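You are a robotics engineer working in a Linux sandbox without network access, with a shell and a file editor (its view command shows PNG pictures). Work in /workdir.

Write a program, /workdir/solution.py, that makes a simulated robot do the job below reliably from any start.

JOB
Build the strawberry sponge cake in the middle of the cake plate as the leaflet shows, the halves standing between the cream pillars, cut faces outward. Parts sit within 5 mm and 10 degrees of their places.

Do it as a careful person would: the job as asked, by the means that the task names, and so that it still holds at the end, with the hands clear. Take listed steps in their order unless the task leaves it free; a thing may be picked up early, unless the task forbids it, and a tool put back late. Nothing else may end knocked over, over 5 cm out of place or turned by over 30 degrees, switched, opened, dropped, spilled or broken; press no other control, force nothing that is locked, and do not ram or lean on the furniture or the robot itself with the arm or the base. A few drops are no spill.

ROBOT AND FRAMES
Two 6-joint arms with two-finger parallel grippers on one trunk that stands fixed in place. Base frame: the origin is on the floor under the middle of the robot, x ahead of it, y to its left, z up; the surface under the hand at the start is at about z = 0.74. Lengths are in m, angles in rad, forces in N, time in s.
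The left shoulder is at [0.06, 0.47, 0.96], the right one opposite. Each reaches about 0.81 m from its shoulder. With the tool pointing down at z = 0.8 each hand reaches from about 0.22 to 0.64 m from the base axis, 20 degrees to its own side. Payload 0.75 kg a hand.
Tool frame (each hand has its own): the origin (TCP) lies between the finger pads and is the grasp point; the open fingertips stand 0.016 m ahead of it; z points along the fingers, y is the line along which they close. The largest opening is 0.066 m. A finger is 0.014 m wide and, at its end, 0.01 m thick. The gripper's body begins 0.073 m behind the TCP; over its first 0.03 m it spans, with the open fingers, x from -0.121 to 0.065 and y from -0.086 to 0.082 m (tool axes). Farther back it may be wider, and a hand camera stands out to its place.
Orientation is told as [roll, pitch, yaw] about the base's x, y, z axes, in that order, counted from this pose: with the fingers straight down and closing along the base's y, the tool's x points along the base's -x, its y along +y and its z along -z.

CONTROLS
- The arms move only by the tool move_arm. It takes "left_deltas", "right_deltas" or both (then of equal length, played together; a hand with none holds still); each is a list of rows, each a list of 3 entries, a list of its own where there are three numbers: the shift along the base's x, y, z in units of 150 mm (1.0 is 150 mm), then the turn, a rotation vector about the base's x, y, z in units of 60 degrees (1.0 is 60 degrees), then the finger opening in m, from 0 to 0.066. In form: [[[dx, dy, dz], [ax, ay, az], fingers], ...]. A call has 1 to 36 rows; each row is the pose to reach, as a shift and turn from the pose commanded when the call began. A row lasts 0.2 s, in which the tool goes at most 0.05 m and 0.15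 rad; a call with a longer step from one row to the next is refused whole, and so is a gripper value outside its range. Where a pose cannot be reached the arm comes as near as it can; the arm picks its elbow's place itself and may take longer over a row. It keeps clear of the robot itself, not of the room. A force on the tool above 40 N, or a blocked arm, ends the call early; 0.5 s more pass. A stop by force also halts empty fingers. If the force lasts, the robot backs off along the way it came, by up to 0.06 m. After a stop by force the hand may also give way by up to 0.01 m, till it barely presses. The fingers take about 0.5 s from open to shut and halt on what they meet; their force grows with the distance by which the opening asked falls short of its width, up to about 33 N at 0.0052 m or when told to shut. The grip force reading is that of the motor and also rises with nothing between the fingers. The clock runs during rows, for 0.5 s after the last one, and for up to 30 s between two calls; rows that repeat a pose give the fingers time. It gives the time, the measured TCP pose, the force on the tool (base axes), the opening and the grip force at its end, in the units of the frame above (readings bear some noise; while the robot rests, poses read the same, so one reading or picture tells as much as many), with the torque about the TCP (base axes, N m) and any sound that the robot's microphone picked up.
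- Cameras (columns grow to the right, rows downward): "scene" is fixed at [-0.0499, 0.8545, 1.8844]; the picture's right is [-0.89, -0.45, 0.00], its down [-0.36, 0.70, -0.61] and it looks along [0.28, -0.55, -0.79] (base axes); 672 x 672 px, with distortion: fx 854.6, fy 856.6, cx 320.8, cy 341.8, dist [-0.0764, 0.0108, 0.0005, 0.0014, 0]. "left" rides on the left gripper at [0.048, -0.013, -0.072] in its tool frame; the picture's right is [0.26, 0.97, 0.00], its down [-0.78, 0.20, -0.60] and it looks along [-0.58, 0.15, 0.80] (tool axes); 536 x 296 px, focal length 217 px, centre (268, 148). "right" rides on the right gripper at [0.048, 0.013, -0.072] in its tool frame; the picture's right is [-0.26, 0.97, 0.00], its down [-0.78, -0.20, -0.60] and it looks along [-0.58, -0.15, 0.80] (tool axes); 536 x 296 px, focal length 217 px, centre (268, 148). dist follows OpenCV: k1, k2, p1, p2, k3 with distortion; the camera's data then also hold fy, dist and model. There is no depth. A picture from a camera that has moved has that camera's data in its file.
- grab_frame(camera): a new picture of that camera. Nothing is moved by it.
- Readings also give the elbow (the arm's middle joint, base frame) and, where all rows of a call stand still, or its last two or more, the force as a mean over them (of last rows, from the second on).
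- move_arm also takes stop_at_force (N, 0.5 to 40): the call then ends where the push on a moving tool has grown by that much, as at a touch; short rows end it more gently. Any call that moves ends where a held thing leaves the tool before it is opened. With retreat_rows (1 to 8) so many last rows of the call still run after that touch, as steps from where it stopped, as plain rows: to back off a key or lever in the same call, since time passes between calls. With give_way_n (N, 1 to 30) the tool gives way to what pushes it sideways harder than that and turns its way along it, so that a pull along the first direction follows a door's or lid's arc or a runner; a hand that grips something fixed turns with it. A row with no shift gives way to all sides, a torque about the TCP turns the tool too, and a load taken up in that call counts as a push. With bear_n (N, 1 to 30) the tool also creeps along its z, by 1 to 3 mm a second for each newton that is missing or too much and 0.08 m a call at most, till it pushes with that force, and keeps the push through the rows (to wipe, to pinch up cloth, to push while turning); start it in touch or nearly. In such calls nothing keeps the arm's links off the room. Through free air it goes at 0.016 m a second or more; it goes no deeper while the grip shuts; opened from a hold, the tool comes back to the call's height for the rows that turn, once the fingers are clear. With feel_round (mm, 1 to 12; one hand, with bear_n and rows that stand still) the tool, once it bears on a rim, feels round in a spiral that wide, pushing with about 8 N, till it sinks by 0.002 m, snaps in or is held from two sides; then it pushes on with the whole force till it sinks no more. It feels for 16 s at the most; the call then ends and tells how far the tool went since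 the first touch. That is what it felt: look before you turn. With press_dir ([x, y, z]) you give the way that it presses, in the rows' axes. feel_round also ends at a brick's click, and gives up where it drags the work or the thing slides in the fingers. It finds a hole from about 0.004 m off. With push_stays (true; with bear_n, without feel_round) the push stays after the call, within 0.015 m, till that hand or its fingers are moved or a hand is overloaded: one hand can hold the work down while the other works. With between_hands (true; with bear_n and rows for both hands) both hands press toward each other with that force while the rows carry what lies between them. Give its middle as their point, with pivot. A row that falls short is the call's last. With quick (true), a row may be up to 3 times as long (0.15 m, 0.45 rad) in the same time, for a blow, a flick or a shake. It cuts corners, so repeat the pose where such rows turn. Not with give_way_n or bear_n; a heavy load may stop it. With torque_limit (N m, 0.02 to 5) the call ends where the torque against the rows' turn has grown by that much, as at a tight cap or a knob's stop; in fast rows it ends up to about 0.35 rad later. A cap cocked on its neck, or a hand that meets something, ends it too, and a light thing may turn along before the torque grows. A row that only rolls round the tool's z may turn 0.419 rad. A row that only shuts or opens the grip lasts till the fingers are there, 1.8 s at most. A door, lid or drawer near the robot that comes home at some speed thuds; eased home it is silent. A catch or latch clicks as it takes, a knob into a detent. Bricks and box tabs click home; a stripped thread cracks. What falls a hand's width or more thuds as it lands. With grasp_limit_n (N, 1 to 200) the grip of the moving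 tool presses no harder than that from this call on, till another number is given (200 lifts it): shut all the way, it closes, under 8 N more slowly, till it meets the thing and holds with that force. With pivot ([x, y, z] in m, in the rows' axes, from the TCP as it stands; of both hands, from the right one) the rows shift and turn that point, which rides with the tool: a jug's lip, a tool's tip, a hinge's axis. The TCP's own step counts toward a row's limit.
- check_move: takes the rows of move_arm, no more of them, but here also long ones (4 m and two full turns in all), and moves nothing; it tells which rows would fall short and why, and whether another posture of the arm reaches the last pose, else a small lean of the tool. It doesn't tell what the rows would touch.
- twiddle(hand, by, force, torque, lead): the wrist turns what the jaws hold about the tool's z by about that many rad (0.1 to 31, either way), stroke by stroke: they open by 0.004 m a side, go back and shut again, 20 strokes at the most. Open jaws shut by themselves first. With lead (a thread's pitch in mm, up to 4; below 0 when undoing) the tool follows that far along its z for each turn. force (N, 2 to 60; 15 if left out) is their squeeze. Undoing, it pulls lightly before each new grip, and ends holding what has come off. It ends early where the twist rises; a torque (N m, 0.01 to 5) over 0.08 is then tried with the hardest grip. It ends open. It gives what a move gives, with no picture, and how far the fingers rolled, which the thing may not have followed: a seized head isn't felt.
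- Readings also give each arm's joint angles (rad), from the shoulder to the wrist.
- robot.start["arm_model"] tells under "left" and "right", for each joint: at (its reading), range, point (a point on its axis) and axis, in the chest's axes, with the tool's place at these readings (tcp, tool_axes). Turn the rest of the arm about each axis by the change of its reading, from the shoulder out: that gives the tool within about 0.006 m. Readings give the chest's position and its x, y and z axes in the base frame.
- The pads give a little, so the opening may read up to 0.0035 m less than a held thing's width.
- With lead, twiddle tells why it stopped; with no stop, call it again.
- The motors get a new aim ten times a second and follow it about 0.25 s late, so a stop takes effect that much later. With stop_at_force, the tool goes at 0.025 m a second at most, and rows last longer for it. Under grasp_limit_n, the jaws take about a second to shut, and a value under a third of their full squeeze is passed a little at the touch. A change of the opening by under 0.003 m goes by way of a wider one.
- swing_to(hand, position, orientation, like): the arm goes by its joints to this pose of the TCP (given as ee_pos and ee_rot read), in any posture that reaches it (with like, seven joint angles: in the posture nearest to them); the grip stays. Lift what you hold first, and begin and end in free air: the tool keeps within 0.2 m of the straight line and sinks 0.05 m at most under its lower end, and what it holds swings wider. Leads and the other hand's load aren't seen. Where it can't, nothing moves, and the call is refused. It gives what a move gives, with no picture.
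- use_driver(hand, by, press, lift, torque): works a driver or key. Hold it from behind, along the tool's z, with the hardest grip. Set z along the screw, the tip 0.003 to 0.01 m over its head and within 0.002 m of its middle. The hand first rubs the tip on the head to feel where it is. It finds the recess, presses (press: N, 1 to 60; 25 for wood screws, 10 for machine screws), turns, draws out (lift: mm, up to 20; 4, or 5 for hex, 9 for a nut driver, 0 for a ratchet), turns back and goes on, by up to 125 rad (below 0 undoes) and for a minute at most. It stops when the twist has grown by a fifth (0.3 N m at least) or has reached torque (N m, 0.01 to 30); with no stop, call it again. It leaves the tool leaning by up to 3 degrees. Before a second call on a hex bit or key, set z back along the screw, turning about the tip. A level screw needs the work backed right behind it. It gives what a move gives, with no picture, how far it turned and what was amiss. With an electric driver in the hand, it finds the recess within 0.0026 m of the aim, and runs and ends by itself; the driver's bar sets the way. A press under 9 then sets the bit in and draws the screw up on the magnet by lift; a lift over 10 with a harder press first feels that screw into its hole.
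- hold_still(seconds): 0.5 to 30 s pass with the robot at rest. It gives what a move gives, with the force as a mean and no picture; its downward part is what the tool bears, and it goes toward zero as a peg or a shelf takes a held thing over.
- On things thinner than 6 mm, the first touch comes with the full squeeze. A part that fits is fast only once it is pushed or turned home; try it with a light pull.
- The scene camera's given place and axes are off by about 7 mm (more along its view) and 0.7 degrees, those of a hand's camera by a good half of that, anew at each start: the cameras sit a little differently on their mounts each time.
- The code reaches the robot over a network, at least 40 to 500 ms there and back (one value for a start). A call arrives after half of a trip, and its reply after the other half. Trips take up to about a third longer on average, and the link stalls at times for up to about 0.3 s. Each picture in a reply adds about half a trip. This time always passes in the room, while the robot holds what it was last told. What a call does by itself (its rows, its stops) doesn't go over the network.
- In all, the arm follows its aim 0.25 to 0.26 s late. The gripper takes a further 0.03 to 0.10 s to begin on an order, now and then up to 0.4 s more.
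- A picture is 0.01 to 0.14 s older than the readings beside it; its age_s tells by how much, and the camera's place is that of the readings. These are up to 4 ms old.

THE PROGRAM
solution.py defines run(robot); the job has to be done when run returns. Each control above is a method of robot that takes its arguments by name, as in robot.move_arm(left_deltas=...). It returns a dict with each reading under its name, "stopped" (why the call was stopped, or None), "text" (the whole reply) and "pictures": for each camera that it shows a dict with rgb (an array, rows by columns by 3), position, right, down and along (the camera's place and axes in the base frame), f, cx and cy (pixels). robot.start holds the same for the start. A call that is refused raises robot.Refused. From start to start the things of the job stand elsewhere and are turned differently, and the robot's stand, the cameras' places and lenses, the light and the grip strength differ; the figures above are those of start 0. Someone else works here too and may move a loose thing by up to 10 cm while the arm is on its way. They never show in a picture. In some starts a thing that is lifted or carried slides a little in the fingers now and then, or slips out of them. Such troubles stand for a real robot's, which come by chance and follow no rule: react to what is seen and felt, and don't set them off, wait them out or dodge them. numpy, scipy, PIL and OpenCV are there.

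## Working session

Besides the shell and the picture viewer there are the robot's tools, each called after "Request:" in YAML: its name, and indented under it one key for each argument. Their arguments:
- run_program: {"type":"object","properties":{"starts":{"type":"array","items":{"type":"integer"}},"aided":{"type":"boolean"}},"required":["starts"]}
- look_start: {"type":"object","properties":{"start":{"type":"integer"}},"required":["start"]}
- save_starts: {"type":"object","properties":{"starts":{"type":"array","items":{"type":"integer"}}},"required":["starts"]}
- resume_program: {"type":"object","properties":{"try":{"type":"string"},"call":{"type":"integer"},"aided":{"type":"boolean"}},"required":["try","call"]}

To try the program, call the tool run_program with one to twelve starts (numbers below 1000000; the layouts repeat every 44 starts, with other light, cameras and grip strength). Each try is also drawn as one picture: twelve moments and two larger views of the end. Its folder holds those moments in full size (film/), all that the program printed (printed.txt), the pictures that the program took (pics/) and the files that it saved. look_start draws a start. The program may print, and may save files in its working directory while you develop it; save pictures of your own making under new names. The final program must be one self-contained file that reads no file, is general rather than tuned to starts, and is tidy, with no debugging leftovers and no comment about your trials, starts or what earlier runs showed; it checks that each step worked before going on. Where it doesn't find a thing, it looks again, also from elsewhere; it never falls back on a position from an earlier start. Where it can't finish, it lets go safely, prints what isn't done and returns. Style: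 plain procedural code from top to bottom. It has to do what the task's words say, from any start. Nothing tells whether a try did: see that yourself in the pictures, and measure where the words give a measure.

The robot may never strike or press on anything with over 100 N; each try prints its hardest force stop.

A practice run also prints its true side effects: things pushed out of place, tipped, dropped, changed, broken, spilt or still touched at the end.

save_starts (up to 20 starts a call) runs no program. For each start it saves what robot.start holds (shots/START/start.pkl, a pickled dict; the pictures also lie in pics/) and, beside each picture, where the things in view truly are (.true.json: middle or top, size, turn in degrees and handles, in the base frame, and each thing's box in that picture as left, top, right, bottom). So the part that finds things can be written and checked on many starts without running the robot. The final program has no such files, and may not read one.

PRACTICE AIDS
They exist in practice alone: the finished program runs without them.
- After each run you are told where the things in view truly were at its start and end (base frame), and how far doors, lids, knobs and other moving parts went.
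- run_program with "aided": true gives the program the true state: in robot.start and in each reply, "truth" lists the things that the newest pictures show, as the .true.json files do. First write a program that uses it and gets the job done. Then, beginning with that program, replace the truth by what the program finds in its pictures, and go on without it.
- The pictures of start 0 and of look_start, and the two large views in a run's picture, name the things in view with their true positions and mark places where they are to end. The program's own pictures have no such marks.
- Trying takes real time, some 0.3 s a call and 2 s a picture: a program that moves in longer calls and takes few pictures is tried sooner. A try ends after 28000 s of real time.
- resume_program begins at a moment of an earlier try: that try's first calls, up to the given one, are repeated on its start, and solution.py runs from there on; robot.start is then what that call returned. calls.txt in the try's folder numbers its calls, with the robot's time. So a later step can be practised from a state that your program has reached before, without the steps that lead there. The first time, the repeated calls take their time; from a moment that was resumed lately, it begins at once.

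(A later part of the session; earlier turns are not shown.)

View /workdir/view/c.png

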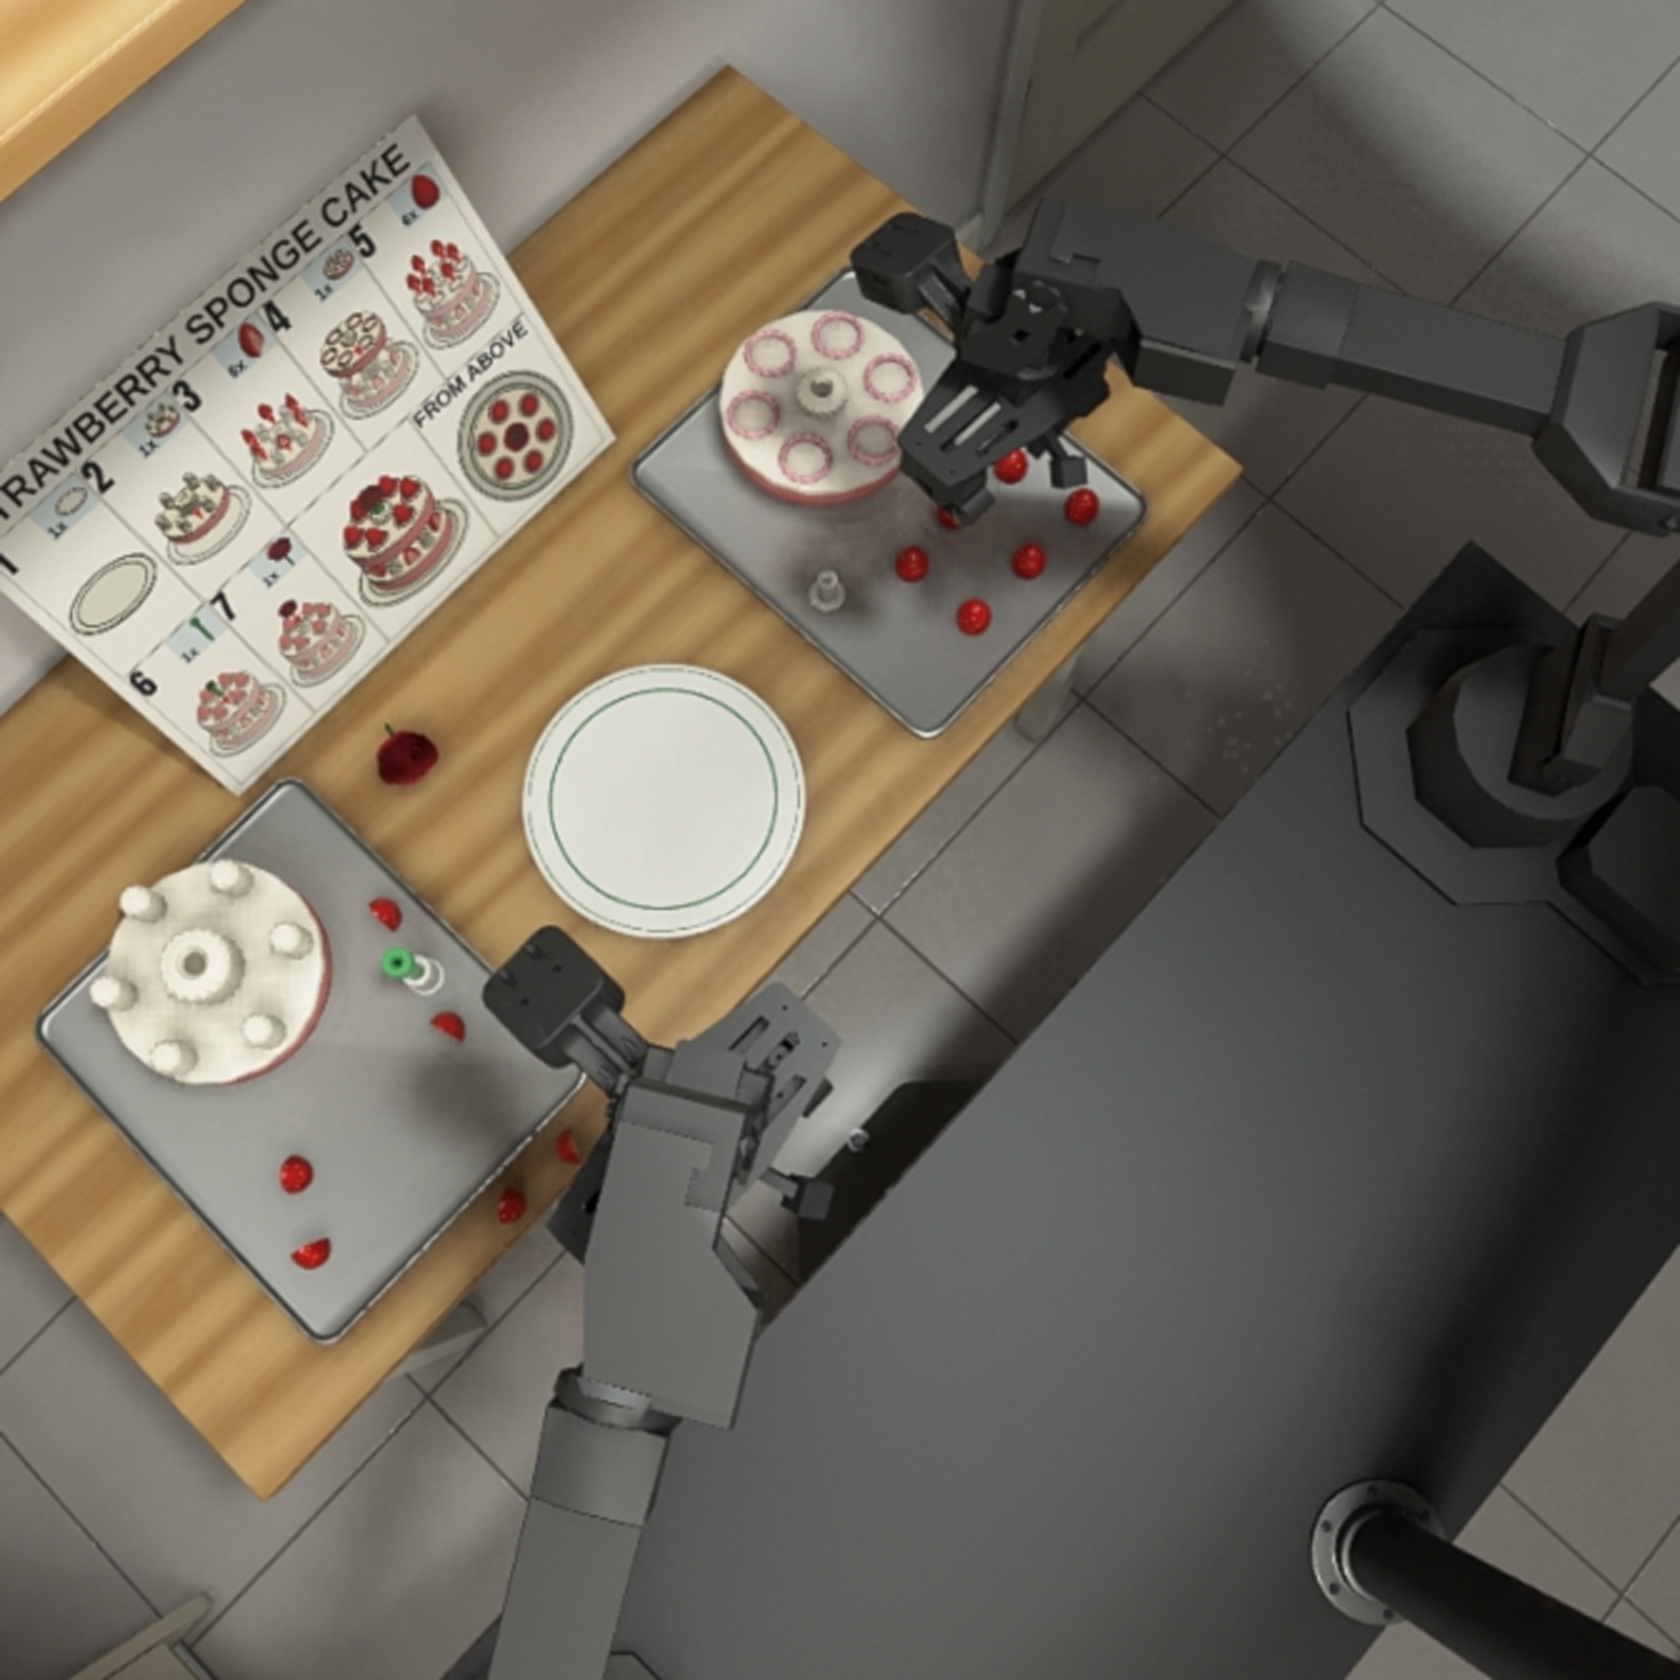

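View /workdir/view/b.png

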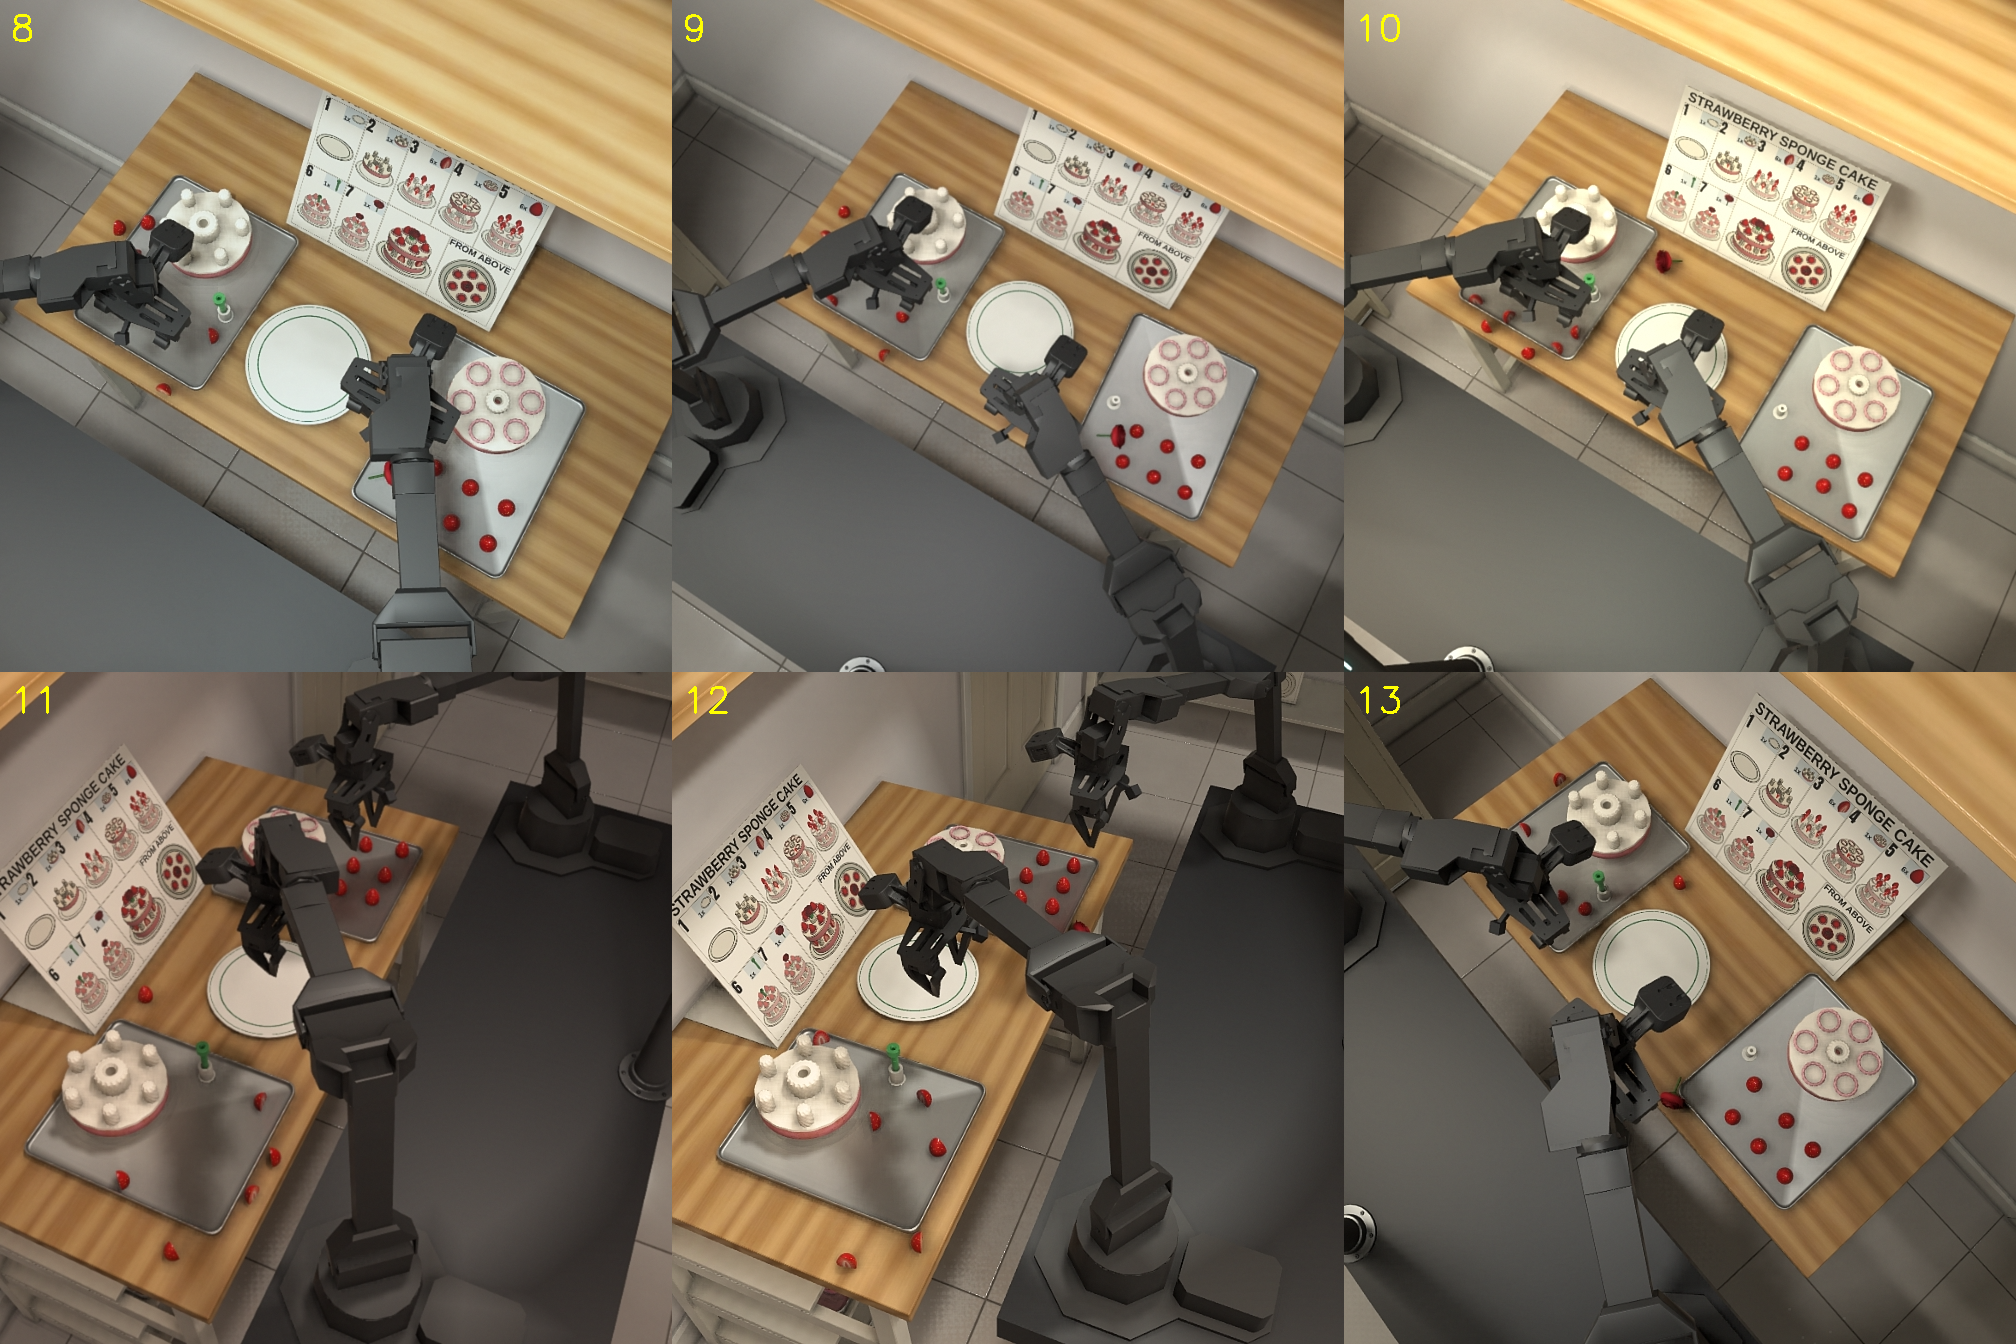

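```bash
cd /workdir; cat > dev/base0.py <<'E'
import numpy as np, cv2, pickle, time
from scipy.spatial.transform import Rotation as Rot
R0=np.diag([-1.,1,-1])
def rpy(r,p,y): return Rot.from_euler('xyz',[r,p,y]).as_matrix()@R0
def deg(r,p,y): return rpy(*np.radians([r,p,y]))
class S: pass
def pose(h):
    return np.array(S.last[h+'_ee_pos']), rpy(*S.last[h+'_ee_rot'])
def keep(r):
    S.last=r; return r
def rows(h,p,R,g,step=0.04,hold=1):
    p0,R_=pose(h)
    d=np.array(p)-p0; w=Rot.from_matrix(R@R_.T).as_rotvec() if R is not None else np.zeros(3)
    n=max(1,int(np.ceil(max(np.linalg.norm(d)/step,np.linalg.norm(w)/0.13))))
    o=[[list(d*k/n/0.15),list(w*k/n/(np.pi/3)),g] for k in range(1,n+1)]
    return o+[o[-1]]*hold
def go(h,p,R=None,g=None,step=0.04,hold=1,**kw):
    if g is not None: S.g[h]=g
    t=time.time()
    r=keep(S.robot.move_arm(**{h+'_deltas':rows(h,p,R,S.g[h],step,hold)},**kw))
    q,Q=pose(h)
    print('go',h,np.round(p,3),'err',np.round((q-p)*1000,1),'rot',np.round(np.degrees(Rot.from_matrix(Q@R.T).as_rotvec()),1) if R is not None else '', 'F',r[h+'_contact_force'],'w',r[h+'_gripper_width'],r[h+'_grip_force'],r['stopped'],list(r.get('pictures',{})),'t',r['clock'],round(time.time()-t,2))
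    return r
def snap(c,name=None):
    t=time.time()
    r=S.robot.grab_frame(camera=c)
    S.log.append((c,name,r))
    if name: cv2.imwrite(name+'.png',r['pictures'][c]['rgb'][:,:,::-1])
    return r
def init(robot):
    S.robot=robot; S.last=robot.start; S.g={'left':0.066,'right':0.066}; S.log=[]
def truth(r,name):
    return [t for t in r['truth'] if t['name']==name]
E
cat > dev/e1.py <<'E'
def run(robot):
    init(robot)
    print(robot.start['truth'])
    print([a for a in dir(robot) if not a.startswith('_')])
    r=go('right',[0.3,-0.45,1.05],deg(0,0,0))
    print(r['text']); print(r.keys())
    r=go('left',[0.62,0.08,0.98],deg(0,-20,0)); r=snap('left','leaf1'); print(r['text']); print(r.keys())
    r=go('left',[0.68,0.08,0.96],deg(0,-20,0)); snap('left','leaf2')
    r=go('left',[0.68,-0.08,0.96],deg(0,-20,0)); snap('left','leaf3')
    r=go('left',[0.64,-0.12,0.88],deg(0,-20,0)); snap('left','leaf4')
    r=go('left',[0.64,0.02,0.88],deg(0,-20,0)); snap('left','leaf5')
    r=go('left',[0.64,0.12,0.88],deg(0,-20,0)); snap('left','leaf6')
    r=go('left',[0.5,0.2,1.0],deg(0,0,0)); snap('left','l1'); snap('scene','s1')
    pickle.dump(S.log,open('log.pkl','wb'))
E
cat dev/base0.py dev/e1.py > solution.py
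```

```text
(no output)
```

Request:
run_program:
  starts: [2]
  aided: true

```text
start 2: the program ran to its end; ended at 11 s after 16 calls; force stops 0; side effects: none; picture: runs/003_start2/film.png
truly, at the start (base frame, m): cake plate middle [0.487, 0.009, 0.745], turned -2.0 degrees; pillared sponge middle [0.585, 0.315, 0.806], turned -90.0 degrees; nested sponge middle [0.573, -0.268, 0.797], turned -91.0 degrees; strawberry half middle [0.348, 0.154, 0.756], turned -118.0 degrees; strawberry half middle [0.421, 0.28, 0.76], turned 139.0 degrees; strawberry half middle [0.361, 0.48, 0.756], turned -92.0 degrees; strawberry half middle [0.411, 0.406, 0.76], turned -113.0 degrees; strawberry half middle [0.488, 0.436, 0.76], turned -82.0 degrees; strawberry half middle [0.316, 0.373, 0.756], turned -146.0 degrees; hulled strawberry middle [0.372, -0.36, 0.76], turned -91.0 degrees; hulled strawberry middle [0.373, -0.294, 0.76], turned -44.0 degrees; hulled strawberry middle [0.373, -0.228, 0.76], turned 3.0 degrees; hulled strawberry middle [0.438, -0.361, 0.76], turned 50.0 degrees; hulled strawberry middle [0.439, -0.295, 0.76], turned 97.0 degrees; hulled strawberry middle [0.439, -0.229, 0.76], turned 144.0 degrees; flower pick middle [0.484, 0.216, 0.787], turned -90.0 degrees
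truly, at the end (base frame, m): cake plate middle [0.487, 0.009, 0.745], turned -2.0 degrees; pillared sponge middle [0.585, 0.315, 0.806], turned -90.0 degrees; nested sponge middle [0.573, -0.268, 0.797], turned -91.0 degrees; strawberry half middle [0.348, 0.154, 0.756], turned -118.0 degrees; strawberry half middle [0.361, 0.48, 0.756], turned -92.0 degrees; strawberry half middle [0.411, 0.406, 0.76], turned -113.0 degrees; strawberry half middle [0.488, 0.436, 0.76], turned -82.0 degrees; hulled strawberry middle [0.372, -0.36, 0.76], turned -91.0 degrees; hulled strawberry middle [0.373, -0.294, 0.76], turned -44.0 degrees; hulled strawberry middle [0.373, -0.228, 0.76], turned 3.0 degrees; hulled strawberry middle [0.438, -0.361, 0.76], turned 50.0 degrees; hulled strawberry middle [0.439, -0.295, 0.76], turned 97.0 degrees; hulled strawberry middle [0.439, -0.229, 0.76], turned 144.0 degrees; flower pick middle [0.484, 0.216, 0.787], turned -90.0 degrees; sugar rose middle [0.651, -0.066, 0.753], turned -96.0 degrees; filling tray middle [0.51, 0.315, 0.757], turned -90.0 degrees
8, 0.028, 0.032], 'yaw': 144.0, 'tilt': 0, 'foot_top_z': [0.744, 0.775]}, {'name': 'flower pick', 'centre': [0.484, 0.216, 0.787], 'size': [0.021, 0.02, 0.082], 'yaw': -90.0, 'tilt': 2, 'foot_top_z': [0.746, 0.828]}]
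['Refused', 'start']
go right [ 0.3  -0.45  1.05] err [2.9 0.  1.4] rot [ 0.5 -0.3 -0.1] F [5.8, 0.9, 1.3] w 0.0661 0.1 None [] t 2.2 2.34
clock: 2.2
left_ee_pos: [0.3657, 0.2024, 1.0118]
left_ee_rot: [0.011, 0.01, -0.003]
left_contact_force: [-0.9, 1.2, -1.1]
left_ft_torque: [-0.01, -0.19, 0.01]
left_gripper_width: 0.066
left_grip_force: 0.1
left_joint angles: [0.721, 0.176, 0.0, 1.506, -0.002, 1.475, 0.716]
left_elbow: [0.1435, 0.3984, 1.2441]
right_ee_pos: [0.3029, -0.45, 1.0514]
right_ee_rot: [0.009, -0.005, -0.002]
right_contact_force: [5.8, 0.9, 1.3]
right_ft_torque: [-0.05, -0.3, 0.0]
right_gripper_width: 0.0661
right_grip_force: 0.1
right_joint angles: [0.075, -0.384, 0.0, 1.986, 0.009, 1.536, 0.075]
right_elbow: [0.004, -0.4729, 1.2615]
right joints allow a turn about the tool's z of: [2.967, -3.142]
chest position: [0.0001, -0.0001, 0.9602]
chest axes: [[1.0, 0.0, 0.0], [0.0, 1.0, 0.0], [0.0, 0.0, 1.0]]
dict_keys(['stopped', 'text', 'clock', 'left_ee_pos', 'left_ee_rot', 'left_contact_force', 'left_ft_torque', 'left_gripper_width', 'left_grip_force', 'left_joint angles', 'left_elbow', 'right_ee_pos', 'right_ee_rot', 'right_contact_force', 'right_ft_torque', 'right_gripper_width', 'right_grip_force', 'right_joint angles', 'right_elbow', "right joints allow a turn about the tool's z of", 'chest position', 'chest axes', 'truth', 'pictures'])
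go left [0.62 0.08 0.98] err [-74.4  33.1   4.3] rot [-0.1  6.2 -0. ] F [-3.6, 2.5, -0.2] w 0.066 0.1 None [] t 4.2 1.96
taken
dict_keys(['stopped', 'text', 'taken', 'truth', 'pictures'])
go left [0.68 0.08 0.96] err [-133.6   33.    22.9] rot [-0.1  6.2 -0.1] F [-1.8, 0.2, 1.9] w 0.066 0.1 None [] t 5.1 1.07
go left [ 0.68 -0.08  0.96] err [-133.3  192.9   22.6] rot [-0.1  6.1 -0.3] F [-5.7, 4.4, -0.7] w 0.066 0.1 None [] t 6.1 0.96
go left [ 0.64 -0.12  0.88] err [-92.8 232.6 102.2] rot [-0.1  6.  -0.1] F [-4.4, 3.6, 0.8] w 0.066 0.0 None [] t 7.1 1.05
go left [0.64 0.02 0.88] err [-91.7  91.9  96.6] rot [ 0.1  6.2 -0.1] F [-3.2, 2.7, 1.7] w 0.066 0.0 None [] t 8.0 0.92
go left [0.64 0.12 0.88] err [-78.8  -5.7  81.3] rot [0.2 5.  0.1] F [-2.5, 1.8, 2.5] w 0.066 0.1 None [] t 9.0 1.06
go left [0.5 0.2 1. ] err [ 5.8  0.1 -7.3] rot [0.2 0.1 0.2] F [18.9, -12.2, 2.1] w 0.066 0.0 None [] t 10.6 1.67
```

```bash
cd /workdir; ls runs/003_start2 runs/003_start2/*/; cat runs/003_start2/calls.txt | cut -c1-200 | head -5; cat > dev/mont.py <<'E'
import cv2,numpy as np,sys
out,cols,sc=sys.argv[1],int(sys.argv[2]),float(sys.argv[3])
ims=[cv2.imread(f) for f in sys.argv[4:]]
ims=[cv2.resize(i,None,fx=sc,fy=sc,interpolation=cv2.INTER_CUBIC if sc>1 else cv2.INTER_AREA) for i in ims]
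H=max(i.shape[0] for i in ims);W=max(i.shape[1] for i in ims)
ims=[cv2.putText(cv2.copyMakeBorder(i,0,H-i.shape[0]+2,0,W-i.shape[1]+2,0),f.split('/')[-1][:-4],(3,14),0,0.5,(0,255,255),1) for i,f in zip(ims,sys.argv[4:])]
while len(ims)%cols: ims.append(np.zeros_like(ims[0]))
cv2.imwrite(out,np.vstack([np.hstack(ims[k:k+cols]) for k in range(0,len(ims),cols)]))
E
python3 dev/mont.py view/a.png 2 1.5 runs/003_start2/leaf6.png runs/003_start2/l1.png
```

```text
runs/003_start2:
calls.txt
film
film.png
l1.png
leaf1.png
leaf2.png
leaf3.png
leaf4.png
leaf5.png
leaf6.png
log.pkl
pics
printed.txt
s1.png
solution.py

runs/003_start2/film/:
00_0s.png
01_0s.png
02_5s.png
03_5s.png
04_5s.png
05_11s.png
06_11s.png
07_11s.png
08_11s.png
09_11s.png
10_11s.png
11_11s.png

runs/003_start2/pics/:
000_left.json
000_left.png
000_right.json
000_right.png
000_scene.json
000_scene.png
003_left.json
003_left.png
006_left.json
006_left.png
008_left.json
008_left.png
010_left.json
010_left.png
012_left.json
012_left.png
014_left.json
014_left.png
017_left.json
017_left.png
018_scene.json
018_scene.png
1 2.2 s move_arm
2 4.2 s move_arm
3 4.3 s grab_frame
4 5.1 s move_arm
5 5.2 s grab_frame
```

View /workdir/view/a.png

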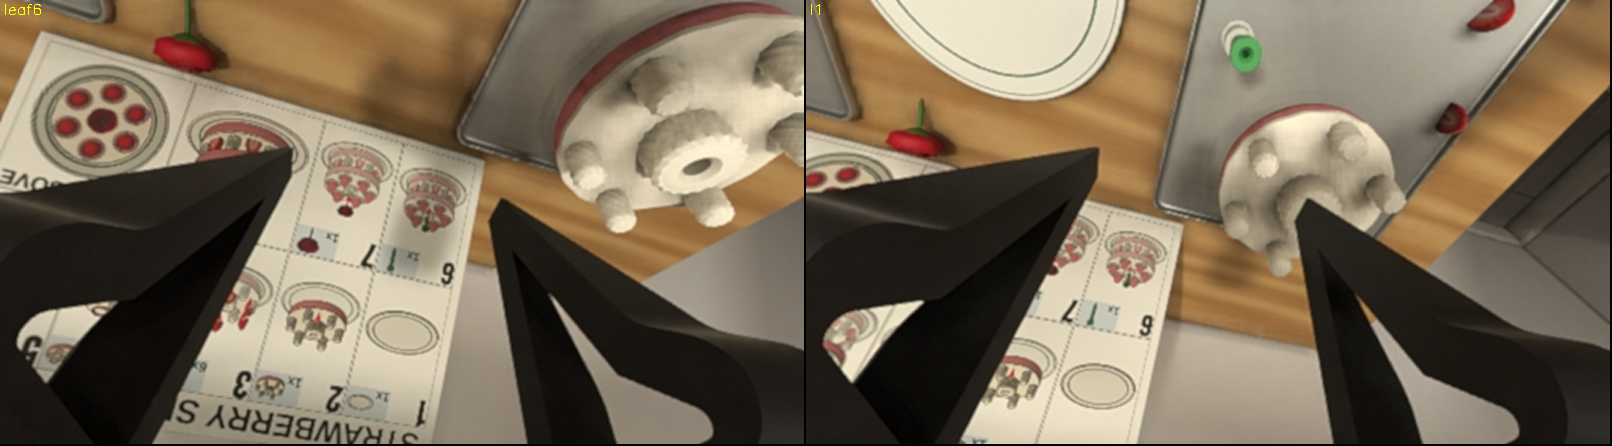

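```bash
cd /workdir; cat > dev/e1.py <<'E'
def run(robot):
    init(robot)
    go('right',[0.25,-0.5,1.05],deg(0,0,0))
    go('left',[0.45,0.15,1.0],deg(0,-25,0))
    go('left',[0.58,0.10,0.97],deg(0,-35,-10)); snap('left','leaf1')
    go('left',[0.57,0.10,0.86],deg(0,-35,-10)); snap('left','leaf2')
    go('left',[0.55,0.0,0.86],deg(0,-40,-20)); snap('left','leaf3')
    go('left',[0.58,0.02,0.97],deg(0,-45,-20)); snap('left','leaf4')
    go('left',[0.40,0.3,1.05],deg(0,0,0))
    go('right',[0.45,-0.15,1.0],deg(0,-25,0))
    go('right',[0.58,-0.08,0.97],deg(0,-35,10)); snap('right','leaf5')
    go('right',[0.56,-0.06,0.86],deg(0,-35,10)); snap('right','leaf6')
    go('right',[0.50,-0.06,0.95],deg(0,0,10))
    go('right',[0.56,-0.04,0.84],deg(0,-20,30)); snap('right','rose1')
    go('right',[0.45,-0.2,0.95],deg(0,0,0))
    go('right',[0.465,-0.26,0.88],deg(0,0,0)); snap('right','nest1')
    go('right',[0.465,-0.26,0.90],deg(0,20,0)); snap('right','nest2')
    go('right',[0.33,-0.26,0.86],deg(0,-20,0)); snap('right','nest3')
    go('right',[0.36,-0.14,0.90],deg(0,-20,-45))
    go('right',[0.37,-0.10,0.80],deg(0,-35,-45)); snap('right','nest4')
    go('right',[0.30,-0.3,1.0],deg(0,0,0))
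    go('left',[0.485,0.315,0.90],deg(0,0,0)); snap('left','pil1')
    go('left',[0.485,0.315,0.92],deg(0,20,0)); snap('left','pil2')
    go('left',[0.35,0.315,0.86],deg(0,-20,0)); snap('left','pil3')
    go('left',[0.34,0.33,0.80],deg(0,-35,0)); snap('left','pil4')
    go('left',[0.34,0.25,0.90],deg(0,-10,0))
    go('left',[0.37,0.216,0.86],deg(0,-10,0)); snap('left','pick1')
    pickle.dump(S.log,open('log.pkl','wb'))
E
cat dev/base0.py dev/e1.py > solution.py
```

```text
(no output)
```

Request:
run_program:
  starts: [5]
  aided: true

```text
start 5: the program ran to its end; ended at 51 s after 41 calls; force stops 0; side effects: none; picture: runs/004_start5/film.png
truly, at the start (base frame, m): cake plate middle [0.367, 0.014, 0.745], turned 1.0 degrees; pillared sponge middle [0.485, 0.315, 0.806], turned -90.0 degrees; nested sponge middle [0.465, -0.261, 0.797], turned -90.0 degrees; strawberry half middle [0.352, 0.441, 0.76], turned -46.0 degrees; strawberry half middle [0.467, 0.206, 0.76], turned -133.0 degrees; strawberry half middle [0.557, 0.2, 0.76], turned -165.0 degrees; strawberry half middle [0.289, 0.508, 0.756], turned 114.0 degrees; strawberry half middle [0.279, 0.205, 0.76], turned -34.0 degrees; strawberry half middle [0.345, 0.242, 0.76], turned -166.0 degrees; hulled strawberry middle [0.265, -0.355, 0.76], turned -90.0 degrees; hulled strawberry middle [0.265, -0.289, 0.76], turned -43.0 degrees; hulled strawberry middle [0.266, -0.223, 0.76], turned 4.0 degrees; hulled strawberry middle [0.331, -0.356, 0.76], turned 51.0 degrees; hulled strawberry middle [0.331, -0.29, 0.76], turned 98.0 degrees; hulled strawberry middle [0.332, -0.224, 0.76], turned 145.0 degrees; flower pick middle [0.384, 0.216, 0.787], turned -90.0 degrees
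truly, at the end (base frame, m): cake plate middle [0.367, 0.014, 0.745], turned 1.0 degrees; pillared sponge middle [0.485, 0.315, 0.806], turned -90.0 degrees; nested sponge middle [0.465, -0.261, 0.797], turned -90.0 degrees; strawberry half middle [0.352, 0.441, 0.76], turned -46.0 degrees; strawberry half middle [0.467, 0.206, 0.76], turned -133.0 degrees; strawberry half middle [0.557, 0.2, 0.76], turned -165.0 degrees; strawberry half middle [0.289, 0.508, 0.756], turned 114.0 degrees; strawberry half middle [0.279, 0.205, 0.76], turned -34.0 degrees; strawberry half middle [0.345, 0.242, 0.76], turned -166.0 degrees; hulled strawberry middle [0.265, -0.355, 0.76], turned -90.0 degrees; hulled strawberry middle [0.265, -0.289, 0.76], turned -43.0 degrees; hulled strawberry middle [0.266, -0.223, 0.76], turned 4.0 degrees; hulled strawberry middle [0.331, -0.356, 0.76], turned 51.0 degrees; hulled strawberry middle [0.331, -0.29, 0.76], turned 98.0 degrees; hulled strawberry middle [0.332, -0.224, 0.76], turned 145.0 degrees; flower pick middle [0.384, 0.216, 0.787], turned -90.0 degrees
3] w 0.0657 0.1 None [] t 10.1 1.92
go left [0.58 0.02 0.97] err [  3.   -0.3 -24.2] rot [1.3 1.1 0.1] F [0.7, -0.8, -7.1] w 0.0657 0.0 None [] t 12.0 2.14
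go left [0.4  0.3  1.05] err [ 5.6 -1.7 24.6] rot [-0.6 -1.7  0.8] F [10.1, -4.8, 1.9] w 0.0657 0.1 None [] t 14.9 3.51
go right [ 0.45 -0.15  1.  ] err [-0.2 -2.6 -3.8] rot [-0.6  0.4  0.5] F [-7.6, -8.6, -3.5] w 0.0662 0.0 None [] t 18.0 3.74
go right [ 0.58 -0.08  0.97] err [-0.5  2.2 -3.7] rot [ 0.1  0.3 -0.4] F [-15.5, -13.8, -4.3] w 0.0662 0.1 None [] t 19.9 3.1
go right [ 0.56 -0.06  0.86] err [ 0.8 -0.3  8.7] rot [ 0.6 -0.4  0.1] F [2.3, 1.9, 3.2] w 0.0662 0.0 None [] t 21.6 1.93
go right [ 0.5  -0.06  0.95] err [ 17.6   0.2 -30.5] rot [  1.3 -10.4  -0. ] F [-7.8, -6.6, 0.4] w 0.0662 0.0 None [] t 23.4 1.85
go right [ 0.56 -0.04  0.84] err [-3.  -1.3  1.4] rot [0.6 0.3 0. ] F [-7.8, -7.1, 2.2] w 0.0662 0.1 None [] t 24.8 2.33
go right [ 0.45 -0.2   0.95] err [ 6.   3.9 -5.1] rot [-0.9  0.5  0.1] F [11.4, 6.8, -0.3] w 0.0662 0.1 None [] t 27.1 2.55
go right [ 0.465 -0.26   0.88 ] err [-3.1 -2.6  0.6] rot [ 0.   0.3 -0.2] F [12.7, 6.3, -0.9] w 0.0662 0.0 None [] t 28.6 1.78
go right [ 0.465 -0.26   0.9  ] err [-2.   0.1  6.1] rot [ 0.3 -1.  -0.2] F [-13.5, -5.9, -1.3] w 0.0662 0.1 None [] t 30.4 1.83
go right [ 0.33 -0.26  0.86] err [-0.1 -2.7 -0.5] rot [-0.2  0.2  0.2] F [6.8, 7.5, -3.5] w 0.0662 0.0 None [] t 32.8 2.54
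go right [ 0.36 -0.14  0.9 ] err [ 1.6 -0.1  1. ] rot [-1.  -0.6  0.5] F [-5.7, -10.6, -0.4] w 0.0662 0.0 None [] t 35.3 2.68
go right [ 0.37 -0.1   0.8 ] err [-3.3 -3.   0.9] rot [ 0.3 -0.   0.1] F [-5.6, -11.7, 3.1] w 0.0662 0.0 None [] t 36.8 2.33
go right [ 0.3 -0.3  1. ] err [ 5.4  3.1 -4.9] rot [-0.2  1.2 -0.8] F [0.7, 1.1, -6.7] w 0.0662 0.0 None [] t 39.5 2.79
go left [0.485 0.315 0.9  ] err [-2.6  0.7  4.8] rot [-0.2 -0.7  0.4] F [-3.2, 0.4, 3.3] w 0.0657 0.0 None [] t 41.4 2.25
go left [0.485 0.315 0.92 ] err [-1.6 -1.1 -0.6] rot [ 0.   0.1 -0.1] F [-15.2, 5.7, -1.2] w 0.0657 0.1 None [] t 43.1 2.12
go left [0.35  0.315 0.86 ] err [ 2.8  2.6 -1.8] rot [ 0.4  0.6 -0.2] F [8.4, -4.8, -2.4] w 0.0657 0.0 None [] t 45.5 2.6
go left [0.34 0.33 0.8 ] err [ 1.2 -4.3  5.7] rot [-1.  -1.2 -0.1] F [2.9, -0.3, 3.7] w 0.0657 0.2 None [] t 47.3 1.83
go left [0.34 0.25 0.9 ] err [-3.7  2.5 -2.3] rot [ 0.6  0.6 -0.2] F [-6.5, 6.1, -0.9] w 0.0657 0.0 None [] t 49.5 2.43
go left [0.37  0.216 0.86 ] err [-1.   0.6  2. ] rot [0.3 0.3 0.2] F [-7.1, 7.4, 2.6] w 0.0657 0.1 None [] t 50.8 1.62
```

```bash
cd /workdir; python3 - <<'E'
import cv2
for i in range(1,7):
    im=cv2.imread(f'runs/004_start5/leaf{i}.png')[::-1,::-1]
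    cv2.imwrite(f'view/leaf{i}.png',im)
E
python3 dev/mont.py view/a.png 2 1.8 view/leaf[1-6].png; cd runs/004_start5; python3 ../../dev/mont.py ../../view/b.png 3 1.25 rose1.png nest?.png pil?.png pick1.png
```

```text
(no output)
```

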